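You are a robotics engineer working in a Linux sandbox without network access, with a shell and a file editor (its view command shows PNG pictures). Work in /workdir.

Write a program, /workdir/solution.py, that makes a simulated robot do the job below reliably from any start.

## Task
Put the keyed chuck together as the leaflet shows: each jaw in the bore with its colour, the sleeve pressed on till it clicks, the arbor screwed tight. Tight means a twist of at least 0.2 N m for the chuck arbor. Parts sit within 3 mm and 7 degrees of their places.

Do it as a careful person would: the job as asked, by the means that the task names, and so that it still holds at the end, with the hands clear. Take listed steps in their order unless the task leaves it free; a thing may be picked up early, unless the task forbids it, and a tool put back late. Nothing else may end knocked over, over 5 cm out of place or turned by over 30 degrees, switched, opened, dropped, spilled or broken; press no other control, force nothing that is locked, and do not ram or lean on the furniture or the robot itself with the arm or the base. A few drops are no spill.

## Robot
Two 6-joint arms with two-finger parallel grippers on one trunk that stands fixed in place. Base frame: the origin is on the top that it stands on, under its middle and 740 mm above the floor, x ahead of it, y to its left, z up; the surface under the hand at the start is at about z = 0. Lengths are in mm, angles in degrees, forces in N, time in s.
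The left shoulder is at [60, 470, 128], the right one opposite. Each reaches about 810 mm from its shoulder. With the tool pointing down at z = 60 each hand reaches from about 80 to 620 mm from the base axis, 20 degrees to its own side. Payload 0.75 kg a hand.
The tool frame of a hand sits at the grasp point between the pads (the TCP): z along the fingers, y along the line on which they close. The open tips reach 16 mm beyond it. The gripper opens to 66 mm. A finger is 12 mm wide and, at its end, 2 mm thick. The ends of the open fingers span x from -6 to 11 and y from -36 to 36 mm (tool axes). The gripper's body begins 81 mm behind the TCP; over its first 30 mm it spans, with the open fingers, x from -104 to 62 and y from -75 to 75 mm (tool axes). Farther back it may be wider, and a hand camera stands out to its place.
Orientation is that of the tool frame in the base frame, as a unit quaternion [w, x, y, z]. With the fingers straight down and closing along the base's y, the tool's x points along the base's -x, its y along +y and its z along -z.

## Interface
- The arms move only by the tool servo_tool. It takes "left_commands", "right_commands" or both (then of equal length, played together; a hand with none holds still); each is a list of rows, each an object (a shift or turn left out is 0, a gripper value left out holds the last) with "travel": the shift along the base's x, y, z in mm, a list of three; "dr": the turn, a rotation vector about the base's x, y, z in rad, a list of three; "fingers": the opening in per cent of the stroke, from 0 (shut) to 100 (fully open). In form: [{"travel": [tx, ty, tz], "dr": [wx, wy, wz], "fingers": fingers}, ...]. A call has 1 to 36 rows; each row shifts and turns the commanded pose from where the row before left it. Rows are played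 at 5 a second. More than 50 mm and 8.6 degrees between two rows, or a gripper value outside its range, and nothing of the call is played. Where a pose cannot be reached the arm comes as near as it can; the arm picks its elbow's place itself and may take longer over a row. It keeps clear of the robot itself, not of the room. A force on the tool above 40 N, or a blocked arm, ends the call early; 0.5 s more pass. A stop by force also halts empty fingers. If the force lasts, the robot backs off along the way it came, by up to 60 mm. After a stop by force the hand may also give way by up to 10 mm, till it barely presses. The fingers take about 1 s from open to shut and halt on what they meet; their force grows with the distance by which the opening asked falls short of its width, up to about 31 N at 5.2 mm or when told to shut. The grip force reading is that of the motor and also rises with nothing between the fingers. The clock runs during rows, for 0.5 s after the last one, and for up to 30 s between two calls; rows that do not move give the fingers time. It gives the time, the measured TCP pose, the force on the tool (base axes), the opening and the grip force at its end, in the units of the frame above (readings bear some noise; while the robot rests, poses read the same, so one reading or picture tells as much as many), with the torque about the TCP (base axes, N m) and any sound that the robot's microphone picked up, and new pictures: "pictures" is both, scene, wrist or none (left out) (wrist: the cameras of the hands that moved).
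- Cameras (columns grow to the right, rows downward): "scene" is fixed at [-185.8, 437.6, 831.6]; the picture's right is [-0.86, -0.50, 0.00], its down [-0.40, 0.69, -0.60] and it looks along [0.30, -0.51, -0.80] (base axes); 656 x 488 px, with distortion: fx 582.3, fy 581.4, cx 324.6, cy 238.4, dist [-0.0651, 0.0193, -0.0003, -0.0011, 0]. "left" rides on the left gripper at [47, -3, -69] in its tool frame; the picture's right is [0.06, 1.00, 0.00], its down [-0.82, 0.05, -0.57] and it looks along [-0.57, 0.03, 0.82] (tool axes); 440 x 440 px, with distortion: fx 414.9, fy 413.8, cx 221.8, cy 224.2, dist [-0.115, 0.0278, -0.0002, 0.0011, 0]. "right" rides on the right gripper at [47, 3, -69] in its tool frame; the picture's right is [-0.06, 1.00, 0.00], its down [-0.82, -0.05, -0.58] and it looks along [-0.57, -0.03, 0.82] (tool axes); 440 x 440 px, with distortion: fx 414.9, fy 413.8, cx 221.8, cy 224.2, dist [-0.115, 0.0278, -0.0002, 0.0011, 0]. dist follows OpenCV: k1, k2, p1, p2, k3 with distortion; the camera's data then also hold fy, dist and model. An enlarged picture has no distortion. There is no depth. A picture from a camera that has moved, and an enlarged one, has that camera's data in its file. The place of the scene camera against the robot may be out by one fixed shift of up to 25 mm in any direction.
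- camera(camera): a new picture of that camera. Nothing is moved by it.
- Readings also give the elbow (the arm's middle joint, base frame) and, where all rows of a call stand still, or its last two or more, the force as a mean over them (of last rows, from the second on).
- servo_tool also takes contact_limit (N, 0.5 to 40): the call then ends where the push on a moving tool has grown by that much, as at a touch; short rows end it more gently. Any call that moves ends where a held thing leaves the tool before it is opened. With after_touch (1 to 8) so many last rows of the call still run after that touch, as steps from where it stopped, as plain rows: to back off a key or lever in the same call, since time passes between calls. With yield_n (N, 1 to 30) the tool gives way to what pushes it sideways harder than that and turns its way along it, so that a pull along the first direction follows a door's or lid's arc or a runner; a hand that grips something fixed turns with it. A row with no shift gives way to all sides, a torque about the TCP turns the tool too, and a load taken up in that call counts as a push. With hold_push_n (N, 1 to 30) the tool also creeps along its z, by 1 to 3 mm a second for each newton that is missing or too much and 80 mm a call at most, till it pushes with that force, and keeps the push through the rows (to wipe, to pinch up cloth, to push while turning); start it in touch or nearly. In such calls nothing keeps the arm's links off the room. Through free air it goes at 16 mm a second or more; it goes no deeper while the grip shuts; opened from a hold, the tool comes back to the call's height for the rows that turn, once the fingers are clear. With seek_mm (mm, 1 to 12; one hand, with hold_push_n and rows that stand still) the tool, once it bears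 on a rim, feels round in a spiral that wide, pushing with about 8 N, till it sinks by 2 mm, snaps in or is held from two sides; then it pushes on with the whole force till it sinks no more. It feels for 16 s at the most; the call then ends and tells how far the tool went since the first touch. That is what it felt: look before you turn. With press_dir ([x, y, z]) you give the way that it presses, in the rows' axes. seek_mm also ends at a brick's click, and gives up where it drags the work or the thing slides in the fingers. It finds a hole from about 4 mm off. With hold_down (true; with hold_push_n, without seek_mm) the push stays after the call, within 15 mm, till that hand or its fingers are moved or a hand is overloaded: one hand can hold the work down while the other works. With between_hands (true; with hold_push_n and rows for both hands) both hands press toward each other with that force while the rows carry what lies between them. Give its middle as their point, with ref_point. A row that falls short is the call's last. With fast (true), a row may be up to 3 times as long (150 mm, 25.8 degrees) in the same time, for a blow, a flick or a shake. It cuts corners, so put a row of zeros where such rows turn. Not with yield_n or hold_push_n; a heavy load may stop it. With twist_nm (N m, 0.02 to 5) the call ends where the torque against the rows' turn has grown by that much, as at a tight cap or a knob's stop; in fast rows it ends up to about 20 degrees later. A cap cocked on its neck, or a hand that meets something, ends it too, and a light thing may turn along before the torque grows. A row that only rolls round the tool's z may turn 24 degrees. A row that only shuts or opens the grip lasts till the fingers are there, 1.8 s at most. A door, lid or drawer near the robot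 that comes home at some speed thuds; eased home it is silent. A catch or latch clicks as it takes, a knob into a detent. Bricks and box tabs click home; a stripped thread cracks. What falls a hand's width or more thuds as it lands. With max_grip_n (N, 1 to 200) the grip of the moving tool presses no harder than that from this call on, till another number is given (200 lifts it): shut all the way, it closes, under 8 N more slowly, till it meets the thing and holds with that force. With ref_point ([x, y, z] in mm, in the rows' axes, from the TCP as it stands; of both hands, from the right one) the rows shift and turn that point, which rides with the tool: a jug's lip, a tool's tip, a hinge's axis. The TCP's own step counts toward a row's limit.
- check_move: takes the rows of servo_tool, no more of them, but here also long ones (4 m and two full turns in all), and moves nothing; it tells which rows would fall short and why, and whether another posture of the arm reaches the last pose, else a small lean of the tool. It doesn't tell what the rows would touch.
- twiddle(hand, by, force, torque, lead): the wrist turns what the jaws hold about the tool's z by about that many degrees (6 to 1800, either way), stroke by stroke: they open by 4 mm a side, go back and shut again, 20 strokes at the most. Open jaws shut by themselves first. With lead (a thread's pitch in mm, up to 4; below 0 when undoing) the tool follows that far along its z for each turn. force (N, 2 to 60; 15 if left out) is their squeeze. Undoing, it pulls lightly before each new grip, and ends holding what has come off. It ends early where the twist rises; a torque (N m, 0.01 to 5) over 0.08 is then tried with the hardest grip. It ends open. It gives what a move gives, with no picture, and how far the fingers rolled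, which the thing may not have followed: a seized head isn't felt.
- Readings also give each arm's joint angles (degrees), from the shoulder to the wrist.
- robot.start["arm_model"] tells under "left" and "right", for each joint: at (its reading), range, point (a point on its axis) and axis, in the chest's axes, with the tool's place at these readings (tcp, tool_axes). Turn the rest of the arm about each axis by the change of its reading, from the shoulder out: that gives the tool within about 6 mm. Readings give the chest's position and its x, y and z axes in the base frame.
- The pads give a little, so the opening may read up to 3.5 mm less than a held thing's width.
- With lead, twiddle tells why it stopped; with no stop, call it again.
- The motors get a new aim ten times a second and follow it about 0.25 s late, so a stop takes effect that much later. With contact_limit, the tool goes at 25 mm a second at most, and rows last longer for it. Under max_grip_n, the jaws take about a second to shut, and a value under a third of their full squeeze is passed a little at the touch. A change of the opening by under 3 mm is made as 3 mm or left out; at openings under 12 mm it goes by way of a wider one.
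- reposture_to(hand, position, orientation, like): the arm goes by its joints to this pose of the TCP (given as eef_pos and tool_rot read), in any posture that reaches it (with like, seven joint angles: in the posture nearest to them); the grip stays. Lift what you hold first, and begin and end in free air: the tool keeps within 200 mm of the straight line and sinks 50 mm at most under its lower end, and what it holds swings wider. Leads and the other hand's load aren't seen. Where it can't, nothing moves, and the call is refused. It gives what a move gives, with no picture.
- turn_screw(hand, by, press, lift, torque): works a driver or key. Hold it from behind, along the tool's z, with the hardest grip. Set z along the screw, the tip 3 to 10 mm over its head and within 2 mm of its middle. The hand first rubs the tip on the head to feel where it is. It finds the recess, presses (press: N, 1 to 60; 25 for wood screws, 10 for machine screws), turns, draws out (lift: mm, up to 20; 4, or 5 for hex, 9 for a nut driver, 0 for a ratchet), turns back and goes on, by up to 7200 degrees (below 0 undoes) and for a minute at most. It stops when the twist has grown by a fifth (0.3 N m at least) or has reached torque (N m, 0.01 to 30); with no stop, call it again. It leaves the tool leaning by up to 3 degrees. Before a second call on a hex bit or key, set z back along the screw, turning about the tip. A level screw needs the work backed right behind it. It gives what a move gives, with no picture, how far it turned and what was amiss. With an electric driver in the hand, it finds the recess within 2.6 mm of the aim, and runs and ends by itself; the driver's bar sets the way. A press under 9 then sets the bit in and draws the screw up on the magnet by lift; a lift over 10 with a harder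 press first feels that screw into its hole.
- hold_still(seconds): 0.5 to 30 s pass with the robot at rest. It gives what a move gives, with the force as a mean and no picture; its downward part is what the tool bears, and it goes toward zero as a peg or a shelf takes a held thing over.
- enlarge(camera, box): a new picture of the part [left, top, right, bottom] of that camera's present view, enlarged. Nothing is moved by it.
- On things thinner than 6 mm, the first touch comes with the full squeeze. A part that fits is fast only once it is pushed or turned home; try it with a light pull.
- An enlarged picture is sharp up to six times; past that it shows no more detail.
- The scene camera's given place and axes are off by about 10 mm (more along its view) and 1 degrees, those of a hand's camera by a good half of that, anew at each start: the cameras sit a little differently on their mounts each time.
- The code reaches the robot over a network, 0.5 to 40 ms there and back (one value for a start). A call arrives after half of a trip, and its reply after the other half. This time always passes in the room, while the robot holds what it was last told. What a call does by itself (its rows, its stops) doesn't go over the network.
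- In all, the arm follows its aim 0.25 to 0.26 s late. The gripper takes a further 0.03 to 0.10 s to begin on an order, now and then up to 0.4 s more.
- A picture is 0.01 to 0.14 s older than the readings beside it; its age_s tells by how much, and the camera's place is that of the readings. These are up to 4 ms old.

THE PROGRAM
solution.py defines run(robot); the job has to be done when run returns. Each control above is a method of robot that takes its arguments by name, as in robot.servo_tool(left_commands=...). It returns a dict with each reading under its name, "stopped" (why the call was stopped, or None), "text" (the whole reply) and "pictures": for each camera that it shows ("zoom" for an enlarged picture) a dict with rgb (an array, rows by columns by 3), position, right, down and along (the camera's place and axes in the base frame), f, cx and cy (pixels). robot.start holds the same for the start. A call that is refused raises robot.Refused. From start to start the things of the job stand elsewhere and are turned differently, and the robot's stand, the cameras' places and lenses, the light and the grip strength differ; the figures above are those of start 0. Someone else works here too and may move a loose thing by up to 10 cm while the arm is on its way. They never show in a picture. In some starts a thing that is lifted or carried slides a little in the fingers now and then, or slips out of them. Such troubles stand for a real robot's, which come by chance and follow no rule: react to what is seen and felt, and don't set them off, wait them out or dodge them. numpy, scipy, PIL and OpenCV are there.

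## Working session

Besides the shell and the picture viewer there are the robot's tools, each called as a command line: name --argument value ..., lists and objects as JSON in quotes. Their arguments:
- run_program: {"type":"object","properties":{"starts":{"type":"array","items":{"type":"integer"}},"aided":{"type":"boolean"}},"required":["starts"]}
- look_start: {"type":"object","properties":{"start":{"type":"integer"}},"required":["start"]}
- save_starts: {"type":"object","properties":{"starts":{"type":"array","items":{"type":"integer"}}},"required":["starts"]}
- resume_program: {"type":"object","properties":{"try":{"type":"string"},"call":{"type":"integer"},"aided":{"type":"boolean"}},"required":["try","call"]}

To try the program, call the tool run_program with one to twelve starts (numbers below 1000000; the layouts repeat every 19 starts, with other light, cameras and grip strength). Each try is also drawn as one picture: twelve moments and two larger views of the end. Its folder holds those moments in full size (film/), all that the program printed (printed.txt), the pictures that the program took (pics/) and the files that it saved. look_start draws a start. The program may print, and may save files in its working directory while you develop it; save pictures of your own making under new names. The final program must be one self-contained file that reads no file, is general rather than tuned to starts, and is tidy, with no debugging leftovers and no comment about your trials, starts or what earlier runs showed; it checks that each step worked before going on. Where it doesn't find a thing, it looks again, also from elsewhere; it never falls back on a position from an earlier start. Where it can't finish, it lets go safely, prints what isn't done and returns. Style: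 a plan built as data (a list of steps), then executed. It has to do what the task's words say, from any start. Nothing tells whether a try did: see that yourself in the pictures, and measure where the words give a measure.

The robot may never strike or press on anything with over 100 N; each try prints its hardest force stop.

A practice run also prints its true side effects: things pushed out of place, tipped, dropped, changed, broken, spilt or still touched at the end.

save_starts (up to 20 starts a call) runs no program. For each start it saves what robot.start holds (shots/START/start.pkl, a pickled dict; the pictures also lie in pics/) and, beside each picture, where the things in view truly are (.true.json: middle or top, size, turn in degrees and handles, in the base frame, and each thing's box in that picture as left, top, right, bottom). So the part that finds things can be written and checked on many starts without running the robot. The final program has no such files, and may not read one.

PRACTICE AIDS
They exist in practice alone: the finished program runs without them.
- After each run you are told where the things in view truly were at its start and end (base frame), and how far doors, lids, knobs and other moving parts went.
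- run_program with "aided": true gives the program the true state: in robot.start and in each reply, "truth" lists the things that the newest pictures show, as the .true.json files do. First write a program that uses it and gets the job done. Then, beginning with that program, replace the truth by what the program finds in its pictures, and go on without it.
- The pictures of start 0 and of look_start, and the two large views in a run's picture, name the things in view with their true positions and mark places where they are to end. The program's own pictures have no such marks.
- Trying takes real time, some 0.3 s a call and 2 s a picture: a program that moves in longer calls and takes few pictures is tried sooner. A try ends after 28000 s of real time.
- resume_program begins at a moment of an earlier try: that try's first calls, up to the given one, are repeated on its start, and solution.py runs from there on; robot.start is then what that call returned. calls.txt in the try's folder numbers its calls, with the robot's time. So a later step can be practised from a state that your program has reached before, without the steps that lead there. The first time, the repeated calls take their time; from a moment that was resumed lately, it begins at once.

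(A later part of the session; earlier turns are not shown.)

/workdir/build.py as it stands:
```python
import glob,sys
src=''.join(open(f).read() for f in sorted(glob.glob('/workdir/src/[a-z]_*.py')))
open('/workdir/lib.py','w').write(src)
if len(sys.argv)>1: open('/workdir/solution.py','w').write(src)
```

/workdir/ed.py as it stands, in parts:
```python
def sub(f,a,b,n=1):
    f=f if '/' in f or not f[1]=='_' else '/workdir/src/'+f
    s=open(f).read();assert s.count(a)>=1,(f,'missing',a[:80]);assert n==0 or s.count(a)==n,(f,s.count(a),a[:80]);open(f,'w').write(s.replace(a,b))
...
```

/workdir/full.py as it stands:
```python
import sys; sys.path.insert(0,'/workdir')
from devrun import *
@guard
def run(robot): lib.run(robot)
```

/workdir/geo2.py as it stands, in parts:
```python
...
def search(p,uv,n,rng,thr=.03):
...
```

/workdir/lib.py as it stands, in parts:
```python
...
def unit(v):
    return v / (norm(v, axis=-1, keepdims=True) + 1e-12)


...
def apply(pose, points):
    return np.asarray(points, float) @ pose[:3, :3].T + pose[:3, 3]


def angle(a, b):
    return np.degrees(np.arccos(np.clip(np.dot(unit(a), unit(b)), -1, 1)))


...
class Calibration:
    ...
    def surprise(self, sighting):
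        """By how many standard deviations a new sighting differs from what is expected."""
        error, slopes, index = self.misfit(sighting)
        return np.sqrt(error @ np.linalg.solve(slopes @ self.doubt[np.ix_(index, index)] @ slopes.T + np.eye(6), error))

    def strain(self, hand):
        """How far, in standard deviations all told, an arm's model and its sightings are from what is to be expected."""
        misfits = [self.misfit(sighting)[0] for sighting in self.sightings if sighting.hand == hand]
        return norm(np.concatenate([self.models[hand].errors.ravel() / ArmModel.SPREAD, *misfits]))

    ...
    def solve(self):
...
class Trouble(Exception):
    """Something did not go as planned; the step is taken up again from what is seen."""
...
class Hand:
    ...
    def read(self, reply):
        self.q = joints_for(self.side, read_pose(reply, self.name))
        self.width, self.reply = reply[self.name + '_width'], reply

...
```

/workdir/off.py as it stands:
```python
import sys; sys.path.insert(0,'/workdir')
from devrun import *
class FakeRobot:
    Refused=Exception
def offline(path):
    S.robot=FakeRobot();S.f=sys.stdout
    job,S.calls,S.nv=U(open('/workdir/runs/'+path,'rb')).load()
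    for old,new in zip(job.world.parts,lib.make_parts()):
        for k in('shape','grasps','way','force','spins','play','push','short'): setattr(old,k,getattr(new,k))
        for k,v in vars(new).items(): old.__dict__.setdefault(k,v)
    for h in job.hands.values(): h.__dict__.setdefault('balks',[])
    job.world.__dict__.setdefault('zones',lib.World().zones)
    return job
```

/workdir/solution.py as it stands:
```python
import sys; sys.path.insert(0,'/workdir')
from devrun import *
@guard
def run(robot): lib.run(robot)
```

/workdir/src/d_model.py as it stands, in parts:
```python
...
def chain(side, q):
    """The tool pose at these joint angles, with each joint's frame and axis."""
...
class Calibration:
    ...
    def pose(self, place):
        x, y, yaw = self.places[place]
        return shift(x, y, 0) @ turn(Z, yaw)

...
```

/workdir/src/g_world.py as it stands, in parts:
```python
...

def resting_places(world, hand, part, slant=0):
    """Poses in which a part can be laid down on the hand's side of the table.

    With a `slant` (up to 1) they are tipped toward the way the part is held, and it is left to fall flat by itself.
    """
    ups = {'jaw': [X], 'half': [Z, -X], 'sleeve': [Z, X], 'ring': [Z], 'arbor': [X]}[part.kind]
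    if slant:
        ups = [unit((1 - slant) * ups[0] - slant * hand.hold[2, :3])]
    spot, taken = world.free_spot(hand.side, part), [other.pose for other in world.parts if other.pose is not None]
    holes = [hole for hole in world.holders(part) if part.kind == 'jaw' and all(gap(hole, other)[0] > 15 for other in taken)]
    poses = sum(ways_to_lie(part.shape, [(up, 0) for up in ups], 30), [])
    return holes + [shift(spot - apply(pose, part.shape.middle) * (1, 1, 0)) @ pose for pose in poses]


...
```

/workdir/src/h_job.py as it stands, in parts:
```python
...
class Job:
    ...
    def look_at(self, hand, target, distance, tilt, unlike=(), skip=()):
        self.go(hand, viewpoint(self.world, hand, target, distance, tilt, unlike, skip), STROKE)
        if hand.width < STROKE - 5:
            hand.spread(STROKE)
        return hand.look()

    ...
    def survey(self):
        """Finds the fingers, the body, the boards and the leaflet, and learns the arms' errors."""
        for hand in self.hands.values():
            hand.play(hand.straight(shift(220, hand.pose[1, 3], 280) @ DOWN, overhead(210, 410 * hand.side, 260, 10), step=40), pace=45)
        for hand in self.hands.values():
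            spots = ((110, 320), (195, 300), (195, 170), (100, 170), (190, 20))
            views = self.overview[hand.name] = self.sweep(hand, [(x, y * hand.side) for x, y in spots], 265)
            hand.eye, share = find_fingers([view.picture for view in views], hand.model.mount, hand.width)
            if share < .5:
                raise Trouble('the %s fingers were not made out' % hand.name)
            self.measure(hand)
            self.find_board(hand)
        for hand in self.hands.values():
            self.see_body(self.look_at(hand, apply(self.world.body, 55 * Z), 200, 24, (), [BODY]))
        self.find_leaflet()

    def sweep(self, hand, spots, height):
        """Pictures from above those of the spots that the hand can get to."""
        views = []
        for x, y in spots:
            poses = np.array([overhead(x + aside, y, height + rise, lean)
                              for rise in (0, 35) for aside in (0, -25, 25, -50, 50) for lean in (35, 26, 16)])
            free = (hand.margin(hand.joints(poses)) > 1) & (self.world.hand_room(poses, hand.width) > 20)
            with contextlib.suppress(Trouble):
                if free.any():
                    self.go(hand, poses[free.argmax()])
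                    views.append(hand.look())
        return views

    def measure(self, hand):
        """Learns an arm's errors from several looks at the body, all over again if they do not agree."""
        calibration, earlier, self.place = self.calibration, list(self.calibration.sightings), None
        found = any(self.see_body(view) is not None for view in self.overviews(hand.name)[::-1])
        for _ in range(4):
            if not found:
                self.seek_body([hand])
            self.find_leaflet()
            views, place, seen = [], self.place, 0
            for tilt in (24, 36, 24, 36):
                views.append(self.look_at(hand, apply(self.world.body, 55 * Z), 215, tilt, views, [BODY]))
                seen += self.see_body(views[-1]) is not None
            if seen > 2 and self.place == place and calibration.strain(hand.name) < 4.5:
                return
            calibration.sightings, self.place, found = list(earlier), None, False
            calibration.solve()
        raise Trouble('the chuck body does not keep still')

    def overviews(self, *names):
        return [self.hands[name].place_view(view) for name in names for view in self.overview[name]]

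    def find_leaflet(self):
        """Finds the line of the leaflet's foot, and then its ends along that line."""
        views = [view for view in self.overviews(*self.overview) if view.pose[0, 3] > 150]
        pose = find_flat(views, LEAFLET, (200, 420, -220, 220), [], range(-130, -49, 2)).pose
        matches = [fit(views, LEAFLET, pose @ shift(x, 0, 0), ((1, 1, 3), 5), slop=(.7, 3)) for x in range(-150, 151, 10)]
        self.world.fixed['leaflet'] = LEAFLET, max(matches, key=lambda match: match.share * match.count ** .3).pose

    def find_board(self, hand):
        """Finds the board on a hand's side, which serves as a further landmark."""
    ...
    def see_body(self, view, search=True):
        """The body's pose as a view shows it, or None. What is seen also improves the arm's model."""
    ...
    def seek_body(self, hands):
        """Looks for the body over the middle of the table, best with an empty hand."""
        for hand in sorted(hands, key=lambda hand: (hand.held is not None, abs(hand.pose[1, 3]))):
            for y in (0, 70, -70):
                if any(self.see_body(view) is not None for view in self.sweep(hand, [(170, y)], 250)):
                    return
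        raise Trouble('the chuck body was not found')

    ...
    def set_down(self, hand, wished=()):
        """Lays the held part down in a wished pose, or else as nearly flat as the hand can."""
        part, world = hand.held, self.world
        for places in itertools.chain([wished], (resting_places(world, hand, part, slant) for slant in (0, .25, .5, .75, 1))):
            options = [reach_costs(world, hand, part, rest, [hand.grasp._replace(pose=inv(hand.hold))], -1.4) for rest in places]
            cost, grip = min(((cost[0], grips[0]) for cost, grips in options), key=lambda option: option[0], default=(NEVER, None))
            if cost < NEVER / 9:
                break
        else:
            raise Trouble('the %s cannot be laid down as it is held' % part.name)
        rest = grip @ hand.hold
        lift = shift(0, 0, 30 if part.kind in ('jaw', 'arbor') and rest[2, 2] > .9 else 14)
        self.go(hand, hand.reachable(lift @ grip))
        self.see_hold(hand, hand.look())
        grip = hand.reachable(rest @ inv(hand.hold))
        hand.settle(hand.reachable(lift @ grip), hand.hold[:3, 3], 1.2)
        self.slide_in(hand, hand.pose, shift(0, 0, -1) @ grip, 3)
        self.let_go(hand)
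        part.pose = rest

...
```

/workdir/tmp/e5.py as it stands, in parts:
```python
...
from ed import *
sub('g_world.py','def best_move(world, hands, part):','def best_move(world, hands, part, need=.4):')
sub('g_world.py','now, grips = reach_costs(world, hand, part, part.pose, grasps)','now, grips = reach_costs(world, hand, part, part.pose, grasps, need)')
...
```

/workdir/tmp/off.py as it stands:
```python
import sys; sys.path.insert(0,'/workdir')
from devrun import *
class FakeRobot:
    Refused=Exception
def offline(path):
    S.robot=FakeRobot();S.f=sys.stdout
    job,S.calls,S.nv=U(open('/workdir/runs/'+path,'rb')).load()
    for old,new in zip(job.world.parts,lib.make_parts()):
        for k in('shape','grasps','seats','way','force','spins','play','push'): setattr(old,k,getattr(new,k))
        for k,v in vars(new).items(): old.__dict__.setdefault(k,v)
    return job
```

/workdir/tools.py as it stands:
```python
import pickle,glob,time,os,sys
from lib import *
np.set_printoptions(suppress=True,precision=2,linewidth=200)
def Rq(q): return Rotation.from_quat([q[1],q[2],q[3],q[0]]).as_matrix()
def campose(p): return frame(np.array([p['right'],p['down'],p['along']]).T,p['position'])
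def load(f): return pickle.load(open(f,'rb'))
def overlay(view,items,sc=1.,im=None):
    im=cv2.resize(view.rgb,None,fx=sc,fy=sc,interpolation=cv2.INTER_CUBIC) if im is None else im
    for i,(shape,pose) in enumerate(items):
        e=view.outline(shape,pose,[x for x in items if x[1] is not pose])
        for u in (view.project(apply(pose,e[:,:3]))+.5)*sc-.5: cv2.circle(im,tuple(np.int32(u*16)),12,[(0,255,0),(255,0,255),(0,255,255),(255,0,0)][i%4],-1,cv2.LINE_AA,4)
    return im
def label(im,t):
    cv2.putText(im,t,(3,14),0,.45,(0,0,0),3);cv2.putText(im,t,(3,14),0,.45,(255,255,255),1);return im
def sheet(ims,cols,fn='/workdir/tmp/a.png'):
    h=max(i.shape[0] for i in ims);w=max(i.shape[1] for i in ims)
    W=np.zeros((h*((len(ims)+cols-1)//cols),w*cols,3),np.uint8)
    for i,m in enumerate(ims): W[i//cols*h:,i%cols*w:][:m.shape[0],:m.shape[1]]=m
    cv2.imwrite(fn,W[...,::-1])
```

```bash
cd /workdir && cat > an46.py <<'E'
from off import *
from lib import *
import re
for d in sorted(glob.glob('runs/056_*')+glob.glob('runs/050_*')+glob.glob('runs/04[689]_*')):
    cks=sorted(int(re.search(r'ck_(\d+)',f)[1]) for f in glob.glob(d+'/ck_[0-9]*.pkl'))
    job=offline(d[5:]+f'/ck_{cks[1]}.pkl');c=job.calibration
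    st=[round(float(c.strain(h)),1) for h in c.models]
    al=c.sightings;c.sightings=al[:-2];c.solve();c.solve()
    print(d[5:],st,round(float(c.surprise(al[-2])),1),end=' | ')
E
python an46.py
```

```text
046_start1 [2.0, 2.5] 0.4 | 046_start2 [2.9, 2.7] 1.6 | 046_start3 [2.7, 3.3] 1.2 | 046_start4 [2.7, 3.4] 0.6 | 046_start5 [3.2, 2.2] 1.3 | 046_start6 [2.4, 2.7] 1.4 | 048_start10 [2.8, 2.5] 1.5 | 048_start11 [2.2, 2.4] 0.6 | 048_start12 [2.9, 3.2] 1.6 | 048_start7 [2.5, 2.7] 0.7 | 048_start8 [3.1, 3.5] 1.0 | 048_start9 [3.7, 2.3] 1.1 | 049_start13 [2.6, 3.0] 0.7 | 049_start14 [3.0, 2.5] 0.5 | 049_start15 [2.9, 2.8] 0.8 | 049_start16 [3.6, 3.5] 1.3 | 049_start17 [3.0, 2.3] 1.1 | 049_start18 [2.7, 2.5] 1.3 | 050_start38 [2.2, 2.7] 0.6 | 050_start46 [2.8, 3.4] 1.1 | 050_start50 [3.5, 3.0] 1.5 | 050_start51 [3.2, 2.9] 0.9 | 050_start52 [2.9, 2.4] 0.4 | 050_start55 [3.3, 2.4] 1.4 | 050_start56 [2.8, 3.2] 1.1 | 050_start57 [2.9, 2.3] 0.8 | 056_start62 [2.8, 2.5] 0.8 | 056_start63 [16.7, 3.7] 3.9 | 056_start64 [5.6, 5.0] 7.0 | 056_start65 [2.4, 2.9] 1.0 | 056_start66 [2.9, 2.5] 1.1 | 056_start67 [2.9, 2.7] 1.0 | 056_start68 [2.5, 2.6] 0.8 | 056_start69 [2.8, 3.3] 1.6 | 056_start70 [2.8, 2.3] 0.3 | 056_start71 [3.1, 2.5] 0.5 | 
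```

```bash
cd /workdir && cat ed.py && python - <<'E'
from ed import *
f='src/h_job.py'
s=open(f).read()
a=s.index("            self.measure(hand)\n"); b=s.index("    def sweep(self")
s=s[:a]+'''            self.measure(4 * [hand], self.overviews(hand.name)[::-1])
            self.find_board(hand)
        self.measure(list(self.hands.values()))
        self.find_leaflet()

'''+s[b:]
a=s.index("    def measure(self"); b=s.index("    def overviews(self")
s=s[:a]+'''    def measure(self, hands, at_hand=()):
        """Learns the arms' errors from looks at the body by these hands in turn, all over again if the looks do not agree.

        The last of the hands finds the body first, if it can in the views that are at hand.
        """
        calibration, earlier = self.calibration, list(self.calibration.sightings)
        for _ in range(4):
            self.place = None
            if not any(self.see_body(view) is not None for view in at_hand):
                self.seek_body(hands[-1:])
            if at_hand or 'leaflet' not in self.world.fixed:
                self.find_leaflet()
            views, place, missed = [], self.place, 0
            for hand, tilt in zip(hands, (24, 36, 24, 36)):
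                views.append(self.look_at(hand, apply(self.world.body, 55 * Z), 215, tilt, views, [BODY]))
                missed += self.see_body(views[-1]) is None
            if missed <= len(hands) / 4 and self.place == place and all(calibration.strain(hand.name) < 4.5 for hand in hands):
                return
            calibration.sightings, at_hand = list(earlier), ()
            calibration.solve()
        raise Trouble('the chuck body does not keep still')

'''+s[b:]
s=s.replace("""            if at_hand or 'leaflet' not in self.world.fixed:
                self.find_leaflet()
""","""            self.find_leaflet()
""")
open(f,'w').write(s)
E
sed -n 28,85p src/h_job.py
```

```text
def sub(f,a,b,n=1):
    f=f if '/' in f or not f[1]=='_' else '/workdir/src/'+f
    s=open(f).read();assert s.count(a)>=1,(f,'missing',a[:80]);assert n==0 or s.count(a)==n,(f,s.count(a),a[:80]);open(f,'w').write(s.replace(a,b))
def between(f,a,b,new):
    f=f if '/' in f or not f[1]=='_' else '/workdir/src/'+f
    s=open(f).read();i=s.index(a);j=s.index(b,i+1) if b else len(s);open(f,'w').write(s[:i]+new+s[j:])
    def look_at(self, hand, target, distance, tilt, unlike=(), skip=()):
        self.go(hand, viewpoint(self.world, hand, target, distance, tilt, unlike, skip), STROKE)
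        if hand.width < STROKE - 5:
            hand.spread(STROKE)
        return hand.look()

    # ------------------------------------------------------------ finding things

    def survey(self):
        """Finds the fingers, the body, the boards and the leaflet, and learns the arms' errors."""
        for hand in self.hands.values():
            hand.play(hand.straight(shift(220, hand.pose[1, 3], 280) @ DOWN, overhead(210, 410 * hand.side, 260, 10), step=40), pace=45)
        for hand in self.hands.values():
            spots = ((110, 320), (195, 300), (195, 170), (100, 170), (190, 20))
            views = self.overview[hand.name] = self.sweep(hand, [(x, y * hand.side) for x, y in spots], 265)
            hand.eye, share = find_fingers([view.picture for view in views], hand.model.mount, hand.width)
            if share < .5:
                raise Trouble('the %s fingers were not made out' % hand.name)
            self.measure(4 * [hand], self.overviews(hand.name)[::-1])
            self.find_board(hand)
        self.measure(list(self.hands.values()))
        self.find_leaflet()

    def sweep(self, hand, spots, height):
        """Pictures from above those of the spots that the hand can get to."""
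        views = []
        for x, y in spots:
            poses = np.array([overhead(x + aside, y, height + rise, lean)
                              for rise in (0, 35) for aside in (0, -25, 25, -50, 50) for lean in (35, 26, 16)])
            free = (hand.margin(hand.joints(poses)) > 1) & (self.world.hand_room(poses, hand.width) > 20)
            with contextlib.suppress(Trouble):
                if free.any():
                    self.go(hand, poses[free.argmax()])
                    views.append(hand.look())
        return views

    def measure(self, hands, at_hand=()):
        """Learns the arms' errors from looks at the body by these hands in turn, all over again if the looks do not agree.

        The last of the hands finds the body first, if it can in the views that are at hand.
        """
        calibration, earlier = self.calibration, list(self.calibration.sightings)
        for _ in range(4):
            self.place = None
            if not any(self.see_body(view) is not None for view in at_hand):
                self.seek_body(hands[-1:])
            self.find_leaflet()
            views, place, missed = [], self.place, 0
            for hand, tilt in zip(hands, (24, 36, 24, 36)):
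                views.append(self.look_at(hand, apply(self.world.body, 55 * Z), 215, tilt, views, [BODY]))
                missed += self.see_body(views[-1]) is None
            if missed <= len(hands) / 4 and self.place == place and all(calibration.strain(hand.name) < 4.5 for hand in hands):
                return
            calibration.sightings, at_hand = list(earlier), ()
            calibration.solve()
        raise Trouble('the chuck body does not keep still')

    def overviews(self, *names):
```

```bash
cd /workdir && python build.py && W=200 ./s 056_start67 'STEP\|TROUBLE\|MOVE\|!!\|surprise\|new place\|nut yaw' | sed -n 1,60p
```

```text
== runs/056_start67
1:[0 0s] STEP survey of the table real1
7:[12 22s]    new place 0 [206.  -16.7 -10.8] t5@-165 x163
14:[16 30s]    surprise 20.61
15:[16 30s]    new place 1 [227.5 -44.8  -0.1] t1@61 x160
23:[20 39s]    new place 2 [137.5 157.   -0.1] t0@-108 x-101
27:[32 62s]    new place 3 [240.6 -35.5  10.7] t1@174 x161
40:[40 80s]    new place 4 [ 116.4 -242.9    0.6] t0@-123 x-87
47:[47 106s] STEP search for the parts real76
64:[73 173s] STEP red jaw real509
71:[78 199s]    MOVE 5.4 left [201.1 206.3  67.2] lean22@-78 y12 w 9 rest None from [200.8 207.8   9. ] t0@46 x-98
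180:[112 264s] STEP yellow jaw real601
187:[116 271s]    MOVE 1.1 left [193.  154.9  66.9] lean7@93 y-177 w 9 rest None from [193.1 153.6   9. ] t0@-25 x-97
296:[151 344s] STEP blue jaw real703
303:[155 354s]    MOVE 4.1 left [184.5  98.8  67.3] lean15@79 y-11 w 9 rest None from [184.5  98.7   9. ] t0@-85 x-1
412:[190 414s] STEP first nut half real792
415:[190 414s]    nut yaw 0.00
421:[194 424s]    MOVE 3.9 left [140.3 294.2  19.6] lean7@74 y164 w 49 rest None from [141.1 297.3  -0.1] t0@-101 x-106
556:[230 494s] STEP second nut half real921
577:[270 598s]    MOVE 37.0 left [ 48.9 131.6  27.4] lean42@46 y-41 w 10 rest [197.5 314.3  24.5] t90@-60 x-60 from [ 26.9 114.2  24.7] t92@-41 x-154
619:[293 658s]    MOVE 28.3 left [179.4 299.2  35. ] lean4@23 y-61 w 10 rest [195.  310.   24.5] t90@0 x0 from [200.8 305.7  24.3] t90@119 x-153
661:[318 723s]    MOVE 22.0 left [211.  339.9  21.4] lean49@34 y99 w 3.80 rest [200.  322.5   0. ] t0@-27 x-90 from [194.8 314.4  24.5] t90@1 x-90
703:[339 782s]    MOVE 20.8 left [210.5 339.7  21.5] lean49@33 y98 w 3.80 rest [200.  322.5   0. ] t0@-27 x-90 from [193.8 314.5  24.5] t90@-0 x-89
745:[361 838s]    MOVE 20.6 left [210.  338.1  21.5] lean49@35 y100 w 3.80 rest [200.  322.5   0. ] t0@-27 x-90 from [194.3 312.3  24.4] t90@2 x-87
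783:[377 886s] TROUBLE the second nut half does not come to lie so that it can be fitted
785:[379 887s] STEP second nut half real1628
793:[384 897s]    MOVE 22.3 left [210.9 339.2  21.5] lean49@32 y97 w 3.80 rest [200.  322.5   0. ] t0@-27 x-90 from [194.  314.1  24.4] t90@-0 x-90
835:[405 958s]    MOVE 28.4 left [180.6 320.   33.7] lean9@147 y-37 w 3.80 rest [197.5 305.7  24.5] t90@60 x60 from [205.1 313.4  24.4] t89@-120 x155
883:[454 1067s]    MOVE 19.5 left [227.  308.   28.7] lean51@48 y-37 w 3.80 rest [212.5 310.    0. ] t0@-117 x180 from [196.7 304.9  24.4] t90@60 x-29
925:[476 1128s]    MOVE 3.9 left [207.4 309.6  19.5] lean0@169 y-91 w 49 rest None from [212.4 309.5   0. ] t0@169 x179
1060:[508 1193s] STEP closing of the nut real1904
1147:[512 1204s] STEP sleeve real1915
1154:[517 1222s]    MOVE 0.4 right [ 163.  -156.3   43.7] lean15@-48 y42 w 55 rest None from [ 161.4 -154.5    9. ] t0@110 x2
1259:[551 1281s] STEP click of the sleeve real1960
1268:[564 1302s]   !!  heard: snap
1284:[571 1312s] STEP back ring real1976
1291:[575 1320s]    MOVE 2.8 right [  82.8 -294.4   34. ] lean15@1 y91 w 32 rest None from [  78.9 -294.5   17. ] t0@58 x-89
1392:[606 1372s] STEP arbor real2010
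1399:[610 1380s]    MOVE 8.7 right [ 145.5 -329.4   33.5] lean30@-35 y-164 w 26 rest None from [ 134.1 -304.3   21.9] t90@-75 x14
1503:[641 1438s] STEP tightening of the arbor real2046
1554:[709 1646s]   !! stopped in row 22 (right hand): the torque grew by the amount asked; the commanded pose is now the measured one
1558:[716 1658s]   !! stopped in row 3 (right hand): the torque grew by the amount asked; the commanded pose is now the measured one
```

```bash
cd /workdir && sed -n 661,703p runs/056_start67/out.txt | cut -c1-190; cat show.py
```

```text
[318 723s]    MOVE 22.0 left [211.  339.9  21.4] lean49@34 y99 w 3.80 rest [200.  322.5   0. ] t0@-27 x-90 from [194.8 314.4  24.5] t90@1 x-90
[318 723s] pick left second nut half   cpu275
[321 752s]    fit pick HALF v[103] sh0.75 p0.46 n157 d[ 0.4 -0.9 -0.2] r[ 0.5 -0.4 -0.2]
[322 754s]    settle [0.3 0.6 0.1] -> [0.3 0.6 0.1] 0.4deg in 0
[323 756s]    settle [0.9 0.3 0.6] -> [0.9 0.3 0.6] 0.2deg in 0
[324 758s]    squeezed 3.30 14.10 [210.4 338.6  21.3] lean49@33 y99 q [ 12.  13. 136.  28.  73. -15.]
[326 760s]    fit fit_hold HALF v[104] sh0.80 p0.49 n121 d[ 0.6  0.2 -0.7] r[0.  4.7 1.7]
[326 760s]    fit fit_hold HALF v[104] sh0.59 p0.55 n102 d[ 0.1  0.1 -0.2] r[-0.   0.2 -0. ]
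[326 760s]    fit fit_hold HALF v[104] sh0.59 p0.57 n100 d[0.4 0.6 0.8] r[ 0.4 -2.8  1.4]
[326 760s]    fit fit_hold HALF v[104] sh0.59 p0.57 n100 d[-0.2  0.2  0.1] r[ 0.4 -2.8  1.4]
[326 760s]    fit fit_hold HALF v[104] sh0.59 p0.56 n101 d[0.2 0.6 0.8] r[-0.1  0.5 -0.2]
[326 760s]    fit fit_hold HALF v[104] sh0.56 p0.54 n107 d[0.4 0.5 0.4] r[-0.5  3.4 -1.5]
[326 760s]    fit fit_hold HALF v[104] sh0.56 p0.53 n107 d[ 0.3  0.1 -0.6] r[-0.5  3.1 -1.4]
[326 760s]    fit fit_hold HALF v[104] sh0.33 p0.68 n119 d[0.3 0.5 0.5] r[-0.1  0.8 -0.3]
[326 760s]    fit fit_hold HALF v[104] sh0.57 p0.60 n102 d[0.1 0.7 1.2] r[ 0.9 -5.8  2.8]
[326 760s]    fit fit_hold HALF v[104] sh0.57 p0.59 n102 d[-0.5 -0.2 -0.5] r[ 0.9 -5.6  2.7]
[326 760s]    fit fit_hold HALF v[104] sh0.34 p0.64 n118 d[-0.2 -0.4 -1.2] r[-0.3  2.  -0.8]
[326 760s]    fit fit_hold HALF v[104] sh0.32 p0.65 n119 d[0.1 0.4 0.4] r[-0.5  2.9 -1.3]
[326 760s]    fit fit_hold HALF v[104] sh0.39 p0.69 n125 d[-0.4 -0.2 -0.2] r[ 0.8 -5.   2.4]
[326 760s]    fit fit_hold HALF v[104] sh0.63 p0.50 n106 d[-0.4  0.1  0.1] r[ 0.2 -0.8  1.6]
[326 760s] set_down left  cpu277
[328 764s]    fit fit_hold HALF v[105] sh0.79 p0.49 n121 d[ 0.6  0.3 -0.5] r[0.  4.4 2.5]
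[328 764s]    fit fit_hold HALF v[105] sh0.79 p0.50 n122 d[-0.  -0.3 -1.1] r[-0.   0.3 -0. ]
[328 764s]    fit fit_hold HALF v[105] sh0.79 p0.50 n122 d[-0.  0. -0.] r[-0.   0.3 -0. ]
[328 764s]    fit fit_hold HALF v[105] sh0.79 p0.50 n121 d[-0.3 -0.2 -0.6] r[ 0.2 -3.5  1. ]
[328 764s]    fit fit_hold HALF v[105] sh0.79 p0.50 n122 d[0.3 0.2 0.5] r[-0.3  4.1 -1. ]
[328 764s]    fit fit_hold HALF v[105] sh0.79 p0.50 n121 d[0.2 0.1 0.1] r[ 0.2 -3.5  1. ]
[328 764s]    fit fit_hold HALF v[105] sh0.79 p0.49 n122 d[-0.3 -0.4 -1.4] r[-0.2  4.1 -1. ]
[328 764s]    fit fit_hold HALF v[105] sh0.73 p0.52 n120 d[-0.6 -0.1 -0.2] r[ 0.4 -6.3  1.7]
[328 764s]    fit fit_hold HALF v[105] sh0.79 p0.49 n122 d[ 0.5  0.  -0.2] r[-0.5  7.9 -2.1]
[328 764s]    fit fit_hold HALF v[105] sh0.77 p0.51 n119 d[-0.   0.2  0.6] r[ 0.4 -6.9  1.9]
[328 764s]    fit fit_hold HALF v[105] sh0.49 p0.60 n113 d[-0.3 -0.2 -0.5] r[ 0.4 -6.1  1.6]
[328 764s]    fit fit_hold HALF v[105] sh0.79 p0.49 n122 d[-0.1 -0.5 -2.1] r[-0.5  7.8 -2.1]
[328 764s]    fit fit_hold HALF v[105] sh0.54 p0.59 n112 d[0.9 1.9 5.4] r[-0.1  1.  -0.1]
[328 764s]    fit fit_hold HALF v[105] sh0.79 p0.50 n121 d[-0.  -0.  -0.1] r[-0.1  0.2  0.1]
[329 766s]    settle [-1.1  0.6 -0.4] -> [-0.   0.3  1. ] 0.7deg in 1
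[332 771s]    slide_in True [ 0.6  0.2 -0.6] 0.3deg
[332 771s] let_go left cpu279
[334 774s] locate second nut half cpu279
[339 782s]    fit check_board JAW_BOARD v[106, 107] sh0.78 p0.50 n20 d[ 0.  -0.2 -0. ] r[ 0.   0.  -0.3]
[339 782s]    found HALF 0.45 [199. 314.  11.] t90;
[339 782s]    found HALF 0.58 [199. 312.  11.] t90; 0.26 [198. 307.  15.] t88;
[339 782s]    MOVE 20.8 left [210.5 339.7  21.5] lean49@33 y98 w 3.80 rest [200.  322.5   0. ] t0@-27 x-90 from [193.8 314.5  24.5] t90@-0 x-89
"show.py run n n n : views with the fits laid over; suffix z = zoom on fit, r = raw"
from tools import *
import lib,glob
run='/workdir/runs/'+sys.argv[1] if os.path.exists('/workdir/runs/'+sys.argv[1]) else glob.glob('/workdir/runs/'+sys.argv[1]+'*')[0]
F=load(run+'/fits.pkl') if os.path.exists(run+'/fits.pkl') else [];ims=[]
for a in sys.argv[2:]:
    n=int(a.rstrip('zr'));d=load(f'{run}/v{n:03d}.pkl');v=View(d['pic'],d['pose']);v.covers=[(fingers_shape(d['width']),d['grip'])]
    it={}
    for k,s,p,w in F:
        if k==n: it[s if s not in('JAW','HALF') else s+w+str((p[:3,3]/8).round())]=(jaw_shape('red') if s=='JAW' else getattr(lib,s),v.pose@p)
    it=list(it.values());sc=2.5 if 'z' in a else 1
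    im=overlay(v,[] if 'r' in a else it,sc)
    if 'z' in a:
        small=sorted(it,key=lambda x:x[0].reach)
        u=v.project(apply(small[0][1],small[0][0].middle)) if it else np.array([220,220]);u=np.int32(np.clip(u*sc-220,0,440*sc-440));im=im[u[1]:u[1]+440,u[0]:u[0]+440].copy()
    ims.append(label(im,a))
sheet(ims,min(len(ims),3))
```

```bash
cd /workdir && python - <<'E'
from ed import *
sub('g_world.py','''def resting_places(world, hand, part, slant=0):
    """Poses in which a part can be laid down on the hand's side of the table.
''','''def resting_places(world, hand, part, slant=0, like=()):
    """Poses in which a part can be laid down on the hand's side of the table, the same side up as in the poses `like`.
''')
sub('g_world.py','''    if slant:
        ups = [unit((1 - slant) * ups[0] - slant * hand.hold[2, :3])]
''','''    ups = [unit((1 - slant) * up - slant * hand.hold[2, :3]) if slant else up
           for up in ups if all(angle(up, pose[2, :3]) < 30 for pose in like)]
''')
sub('h_job.py','''        for places in itertools.chain([wished], (resting_places(world, hand, part, slant) for slant in (0, .25, .5, .75, 1))):
''','''        choices = [(0, wished), (.2, wished)] + [(slant, ()) for slant in (0, .25, .5, .75, 1)]
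        for places in itertools.chain([wished], (resting_places(world, hand, part, *choice) for choice in choices)):
''')
E
python build.py
cp full.py solution.py
```

```text
(no output)
```

run_program --starts '[63,64,70,72,73,74,75,76]' --aided true

```text
start 63: the program ran to its end; ended at 1395 s after 590 calls; force stops 0; side effects: none; picture: runs/057_start63/film.png
truly, at the start (base frame, mm): chuck body on its stand middle [132.0, 1.0, 50.0], turned -102.0 degrees; red chuck jaw middle [191.0, 301.0, 36.0], turned -81.0 degrees; yellow chuck jaw middle [200.0, 246.0, 36.0], turned -81.0 degrees; blue chuck jaw middle [208.0, 192.0, 36.0], turned -81.0 degrees; split nut half middle [137.0, 134.0, 12.0], turned 169.0 degrees; split nut half middle [140.0, 333.0, 14.0], turned -74.0 degrees; back ring middle [86.0, -255.0, 20.0], turned -104.0 degrees; knurled sleeve middle [44.0, -151.0, 26.0], turned -137.0 degrees; chuck arbor middle [44.0, -303.0, 14.0], turned -123.0 degrees; chuck leaflet middle [409.0, -48.0, 133.0], turned -84.0 degrees; sleeve board middle [136.0, -218.0, 13.0], turned -104.0 degrees; jaw board middle [155.0, 240.0, 16.0], turned -81.0 degrees
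truly, at the end (base frame, mm): chuck body on its stand middle [132.0, 2.0, 50.0], turned -102.0 degrees; back ring middle [132.0, 1.0, 98.0], turned -97.0 degrees; knurled sleeve middle [132.0, 2.0, 76.0], turned -138.0 degrees; chuck arbor middle [132.0, 2.0, 120.0], turned -58.0 degrees; jaw board middle [155.0, 240.0, 16.0], turned -81.0 degrees; sleeve board middle [136.0, -218.0, 13.0], turned -104.0 degrees; chuck leaflet middle [409.0, -48.0, 133.0], turned -84.0 degrees
arbor: the chuck body does not keep still
the chuck is assembled

start 64: the program ran to its end; ended at 942 s after 442 calls; force stops 0; side effects: none; picture: runs/057_start64/film.png
truly, at the start (base frame, mm): chuck body on its stand middle [130.0, 24.0, 50.0], turned 117.0 degrees; red chuck jaw middle [137.0, 316.0, 36.0], turned -62.0 degrees; yellow chuck jaw middle [163.0, 267.0, 36.0], turned -62.0 degrees; blue chuck jaw middle [188.0, 219.0, 36.0], turned -62.0 degrees; split nut half middle [131.0, 149.0, 13.0], turned -5.0 degrees; split nut half middle [83.0, 190.0, 14.0], turned 117.0 degrees; back ring middle [95.0, -231.0, 20.0], turned -81.0 degrees; knurled sleeve middle [160.0, -126.0, 28.0], turned 6.0 degrees; chuck arbor middle [10.0, -201.0, 12.0], turned 176.0 degrees; chuck leaflet middle [403.0, 36.0, 133.0], turned -97.0 degrees; sleeve board middle [127.0, -177.0, 13.0], turned -81.0 degrees; jaw board middle [123.0, 246.0, 16.0], turned -62.0 degrees
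truly, at the end (base frame, mm): chuck body on its stand middle [130.0, 24.0, 50.0], turned 117.0 degrees; red chuck jaw middle [119.0, 18.0, 56.0], turned -38.0 degrees; blue chuck jaw middle [131.0, 37.0, 56.0], turned -130.0 degrees; split nut half middle [135.0, 13.0, 67.0], turned -63.0 degrees; split nut half middle [124.0, 35.0, 67.0], turned 116.0 degrees; back ring middle [130.0, 24.0, 99.0], turned -132.0 degrees; knurled sleeve middle [130.0, 24.0, 76.0], turned 24.0 degrees; chuck arbor middle [60.0, -351.0, 12.0], turned -84.0 degrees; jaw board middle [123.0, 246.0, 16.0], turned -62.0 degrees; sleeve board middle [127.0, -177.0, 13.0], turned -81.0 degrees; chuck leaflet middle [403.0, 36.0, 133.0], turned -97.0 degrees
arbor: the right arm was stopped: stopped in row 9 (right hand): the held thing left the tool; the commanded pose is now the measured one
arbor: no hand can take the arbor
arbor: no hand can take the arbor
arbor: no hand can take the arbor
arbor: no place from which the right hand can look
arbor: no place from which the right hand can look
arbor: no place from which the right hand can look
not done: arbor, tightening of the arbor

start 70: the program ran to its end; ended at 1365 s after 582 calls; force stops 0; side effects: none; picture: runs/057_start70/film.png
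truly, at the start (base frame, mm): chuck body on its stand middle [163.0, 1.0, 50.0], turned -157.0 degrees; red chuck jaw middle [168.0, 278.0, 36.0], turned -83.0 degrees; yellow chuck jaw middle [175.0, 223.0, 36.0], turned -83.0 degrees; blue chuck jaw middle [181.0, 169.0, 36.0], turned -83.0 degrees; split nut half middle [109.0, 293.0, 14.0], turned -148.0 degrees; split nut half middle [80.0, 203.0, 14.0], turned -47.0 degrees; back ring middle [39.0, -267.0, 20.0], turned -77.0 degrees; knurled sleeve middle [81.0, -167.0, 28.0], turned -170.0 degrees; chuck arbor middle [117.0, -281.0, 22.0], turned -159.0 degrees; chuck leaflet middle [379.0, 44.0, 133.0], turned -86.0 degrees; jaw board middle [130.0, 218.0, 16.0], turned -83.0 degrees; sleeve board middle [67.0, -211.0, 13.0], turned -77.0 degrees
truly, at the end (base frame, mm): chuck body on its stand middle [163.0, 2.0, 50.0], turned -157.0 degrees; yellow chuck jaw middle [171.0, 12.0, 56.0], turned 150.0 degrees; blue chuck jaw middle [150.0, 3.0, 56.0], turned -34.0 degrees; split nut half middle [151.0, -3.0, 67.0], turned -159.0 degrees; split nut half middle [175.0, 6.0, 67.0], turned 20.0 degrees; back ring middle [163.0, 2.0, 99.0], turned -106.0 degrees; knurled sleeve middle [163.0, 2.0, 76.0], turned -145.0 degrees; chuck arbor middle [163.0, 2.0, 120.0], turned -39.0 degrees; jaw board middle [130.0, 218.0, 16.0], turned -83.0 degrees; sleeve board middle [67.0, -211.0, 13.0], turned -77.0 degrees; chuck leaflet middle [379.0, 44.0, 133.0], turned -86.0 degrees
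second nut half: the left arm was stopped: stopped in row 6 (left hand): the held thing left the tool; the commanded pose is now the measured one
arbor: the fingers did not close properly on the arbor
the chuck is assembled

start 72: the program ran to its end; ended at 1743 s after 758 calls; force stops 0; side effects: none; picture: runs/057_start72/film.png
truly, at the start (base frame, mm): chuck body on its stand middle [132.0, -6.0, 50.0], turned -94.0 degrees; red chuck jaw middle [200.0, 288.0, 36.0], turned -93.0 degrees; yellow chuck jaw middle [197.0, 233.0, 36.0], turned -93.0 degrees; blue chuck jaw middle [195.0, 178.0, 36.0], turned -93.0 degrees; split nut half middle [110.0, 137.0, 12.0], turned -159.0 degrees; split nut half middle [70.0, 286.0, 14.0], turned 23.0 degrees; back ring middle [79.0, -280.0, 20.0], turned -67.0 degrees; knurled sleeve middle [105.0, -144.0, 28.0], turned 101.0 degrees; chuck arbor middle [108.0, -211.0, 22.0], turned -76.0 degrees; chuck leaflet middle [377.0, 51.0, 133.0], turned -86.0 degrees; sleeve board middle [96.0, -220.0, 13.0], turned -67.0 degrees; jaw board middle [152.0, 235.0, 16.0], turned -93.0 degrees
truly, at the end (base frame, mm): chuck body on its stand middle [132.0, -6.0, 50.0], turned -94.0 degrees; red chuck jaw middle [145.0, -7.0, 56.0], turned -176.0 degrees; yellow chuck jaw middle [126.0, 5.0, 56.0], turned -148.0 degrees; split nut half middle [134.0, 6.0, 67.0], turned 79.0 degrees; split nut half middle [130.0, -18.0, 67.0], turned -100.0 degrees; back ring middle [132.0, -6.0, 99.0], turned -96.0 degrees; knurled sleeve middle [132.0, -6.0, 76.0], turned 148.0 degrees; chuck arbor middle [132.0, -6.0, 120.0], turned 34.0 degrees; jaw board middle [151.0, 236.0, 16.0], turned -92.0 degrees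; sleeve board middle [96.0, -220.0, 13.0], turned -67.0 degrees; chuck leaflet middle [377.0, 51.0, 133.0], turned -86.0 degrees
second nut half: the fingers did not close properly on the second nut half
second nut half: the fingers did not close properly on the second nut half
second nut half: the fingers did not close properly on the second nut half
second nut half: the left arm was stopped: stopped in row 6 (left hand): the held thing left the tool; the commanded pose is now the measured one
the chuck is assembled

start 73: the program ran to its end; ended at 1374 s after 610 calls; force stops 0; side effects: none; picture: runs/057_start73/film.png
truly, at the start (base frame, mm): chuck body on its stand middle [146.0, 55.0, 50.0], turned -85.0 degrees; red chuck jaw middle [208.0, 301.0, 36.0], turned -94.0 degrees; yellow chuck jaw middle [204.0, 247.0, 36.0], turned -94.0 degrees; blue chuck jaw middle [200.0, 192.0, 36.0], turned -94.0 degrees; split nut half middle [173.0, 336.0, 14.0], turned 162.0 degrees; split nut half middle [60.0, 210.0, 14.0], turned -3.0 degrees; back ring middle [76.0, -264.0, 20.0], turned -85.0 degrees; knurled sleeve middle [105.0, -141.0, 28.0], turned -67.0 degrees; chuck arbor middle [189.0, -251.0, 22.0], turned 96.0 degrees; chuck leaflet middle [396.0, 95.0, 133.0], turned -90.0 degrees; jaw board middle [159.0, 250.0, 16.0], turned -94.0 degrees; sleeve board middle [112.0, -213.0, 13.0], turned -85.0 degrees
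truly, at the end (base frame, mm): chuck body on its stand middle [146.0, 55.0, 50.0], turned -85.0 degrees; back ring middle [146.0, 55.0, 99.0], turned -97.0 degrees; knurled sleeve middle [146.0, 55.0, 76.0], turned -8.0 degrees; chuck arbor middle [146.0, 55.0, 120.0], turned -20.0 degrees; jaw board middle [158.0, 251.0, 16.0], turned -93.0 degrees; sleeve board middle [112.0, -213.0, 13.0], turned -85.0 degrees; chuck leaflet middle [396.0, 95.0, 133.0], turned -90.0 degrees
the chuck is assembled

start 74: the program ran to its end; ended at 2386 s after 1134 calls; force stops 0; side effects: none; picture: runs/057_start74/film.png
truly, at the start (base frame, mm): chuck body on its stand middle [139.0, -25.0, 50.0], turned -43.0 degrees; red chuck jaw middle [129.0, 236.0, 36.0], turned -96.0 degrees; yellow chuck jaw middle [123.0, 181.0, 36.0], turned -96.0 degrees; blue chuck jaw middle [117.0, 127.0, 36.0], turned -96.0 degrees; split nut half middle [-4.0, 255.0, 14.0], turned -151.0 degrees; split nut half middle [173.0, 292.0, 5.0], turned -102.0 degrees; back ring middle [75.0, -302.0, 20.0], turned -76.0 degrees; knurled sleeve middle [106.0, -207.0, 28.0], turned 134.0 degrees; chuck arbor middle [151.0, -358.0, 13.0], turned -14.0 degrees; chuck leaflet middle [356.0, -94.0, 133.0], turned -95.0 degrees; sleeve board middle [102.0, -246.0, 13.0], turned -76.0 degrees
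truly, at the end (base frame, mm): chuck body on its stand middle [125.0, -52.0, 50.0], turned -45.0 degrees; red chuck jaw middle [134.0, -43.0, 56.0], turned -12.0 degrees; yellow chuck jaw middle [112.0, -48.0, 56.0], turned -75.0 degrees; split nut half middle [281.0, 249.0, 12.0], turned 59.0 degrees; split nut half middle [133.0, -62.0, 67.0], turned -48.0 degrees; back ring middle [75.0, -302.0, 20.0], turned -76.0 degrees; knurled sleeve middle [106.0, -207.0, 28.0], turned 134.0 degrees; chuck arbor middle [151.0, -358.0, 13.0], turned -14.0 degrees; sleeve board middle [102.0, -246.0, 13.0], turned -76.0 degrees; jaw board middle [78.0, 185.0, 16.0], turned -96.0 degrees; chuck leaflet middle [356.0, -94.0, 133.0], turned -95.0 degrees
closing of the nut: the second nut half is not on the chuck
second nut half: the second nut half does not come to lie so that it can be fitted
second nut half: the second nut half does not come to lie so that it can be fitted
second nut half: the second nut half does not come to lie so that it can be fitted
second nut half: the second nut half does not come to lie so that it can be fitted
second nut half: the second nut half does not come to lie so that it can be fitted
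second nut half: the second nut half does not come to lie so that it can be fitted
second nut half: the second nut half does not come to lie so that it can be fitted
not done: second nut half, closing of the nut, sleeve, click of the sleeve, back ring, arbor, tightening of the arbor

start 75: the program ran to its end; ended at 1536 s after 658 calls; force stops 0; side effects: none; picture: runs/057_start75/film.png
truly, at the start (base frame, mm): chuck body on its stand middle [142.0, 23.0, 50.0], turned -114.0 degrees; red chuck jaw middle [206.0, 285.0, 36.0], turned -92.0 degrees; yellow chuck jaw middle [204.0, 230.0, 36.0], turned -92.0 degrees; blue chuck jaw middle [202.0, 175.0, 36.0], turned -92.0 degrees; split nut half middle [149.0, 195.0, 14.0], turned 50.0 degrees; split nut half middle [90.0, 132.0, 12.0], turned 112.0 degrees; back ring middle [105.0, -233.0, 20.0], turned -90.0 degrees; knurled sleeve middle [158.0, -101.0, 28.0], turned 172.0 degrees; chuck arbor middle [211.0, -200.0, 39.0], turned -64.0 degrees; chuck leaflet middle [405.0, 58.0, 133.0], turned -91.0 degrees; jaw board middle [159.0, 231.0, 16.0], turned -92.0 degrees; sleeve board middle [144.0, -185.0, 13.0], turned -90.0 degrees
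truly, at the end (base frame, mm): chuck body on its stand middle [142.0, 23.0, 50.0], turned -114.0 degrees; back ring middle [141.0, 23.0, 99.0], turned -95.0 degrees; knurled sleeve middle [142.0, 23.0, 76.0], turned 114.0 degrees; chuck arbor middle [142.0, 23.0, 120.0], turned 142.0 degrees; jaw board middle [159.0, 232.0, 16.0], turned -92.0 degrees; sleeve board middle [146.0, -185.0, 13.0], turned -90.0 degrees; chuck leaflet middle [405.0, 58.0, 133.0], turned -91.0 degrees
arbor: the right arm was stopped: stopped in row 4 (right hand): the held thing left the tool; the commanded pose is now the measured one
arbor: the fingers did not close properly on the arbor
the chuck is assembled

start 76: the program ran to its end; ended at 1151 s after 496 calls; force stops 0; side effects: none; picture: runs/057_start76/film.png
truly, at the start (base frame, mm): chuck body on its stand middle [135.0, 22.0, 50.0], turned 128.0 degrees; red chuck jaw middle [205.0, 283.0, 36.0], turned -95.0 degrees; yellow chuck jaw middle [200.0, 228.0, 36.0], turned -95.0 degrees; blue chuck jaw middle [194.0, 173.0, 36.0], turned -95.0 degrees; split nut half middle [52.0, 167.0, 14.0], turned 13.0 degrees; split nut half middle [223.0, 325.0, 11.0], turned 131.0 degrees; back ring middle [87.0, -223.0, 20.0], turned -89.0 degrees; knurled sleeve middle [47.0, -125.0, 28.0], turned -100.0 degrees; chuck arbor middle [184.0, -288.0, 16.0], turned -89.0 degrees; chuck leaflet middle [388.0, 28.0, 133.0], turned -94.0 degrees; sleeve board middle [126.0, -175.0, 13.0], turned -89.0 degrees; jaw board middle [155.0, 232.0, 16.0], turned -95.0 degrees
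truly, at the end (base frame, mm): chuck body on its stand middle [135.0, 22.0, 50.0], turned 128.0 degrees; back ring middle [135.0, 23.0, 99.0], turned -106.0 degrees; knurled sleeve middle [135.0, 22.0, 76.0], turned -100.0 degrees; chuck arbor middle [135.0, 22.0, 120.0], turned -66.0 degrees; jaw board middle [155.0, 232.0, 16.0], turned -95.0 degrees; sleeve board middle [126.0, -175.0, 13.0], turned -89.0 degrees
the chuck is assembled
```

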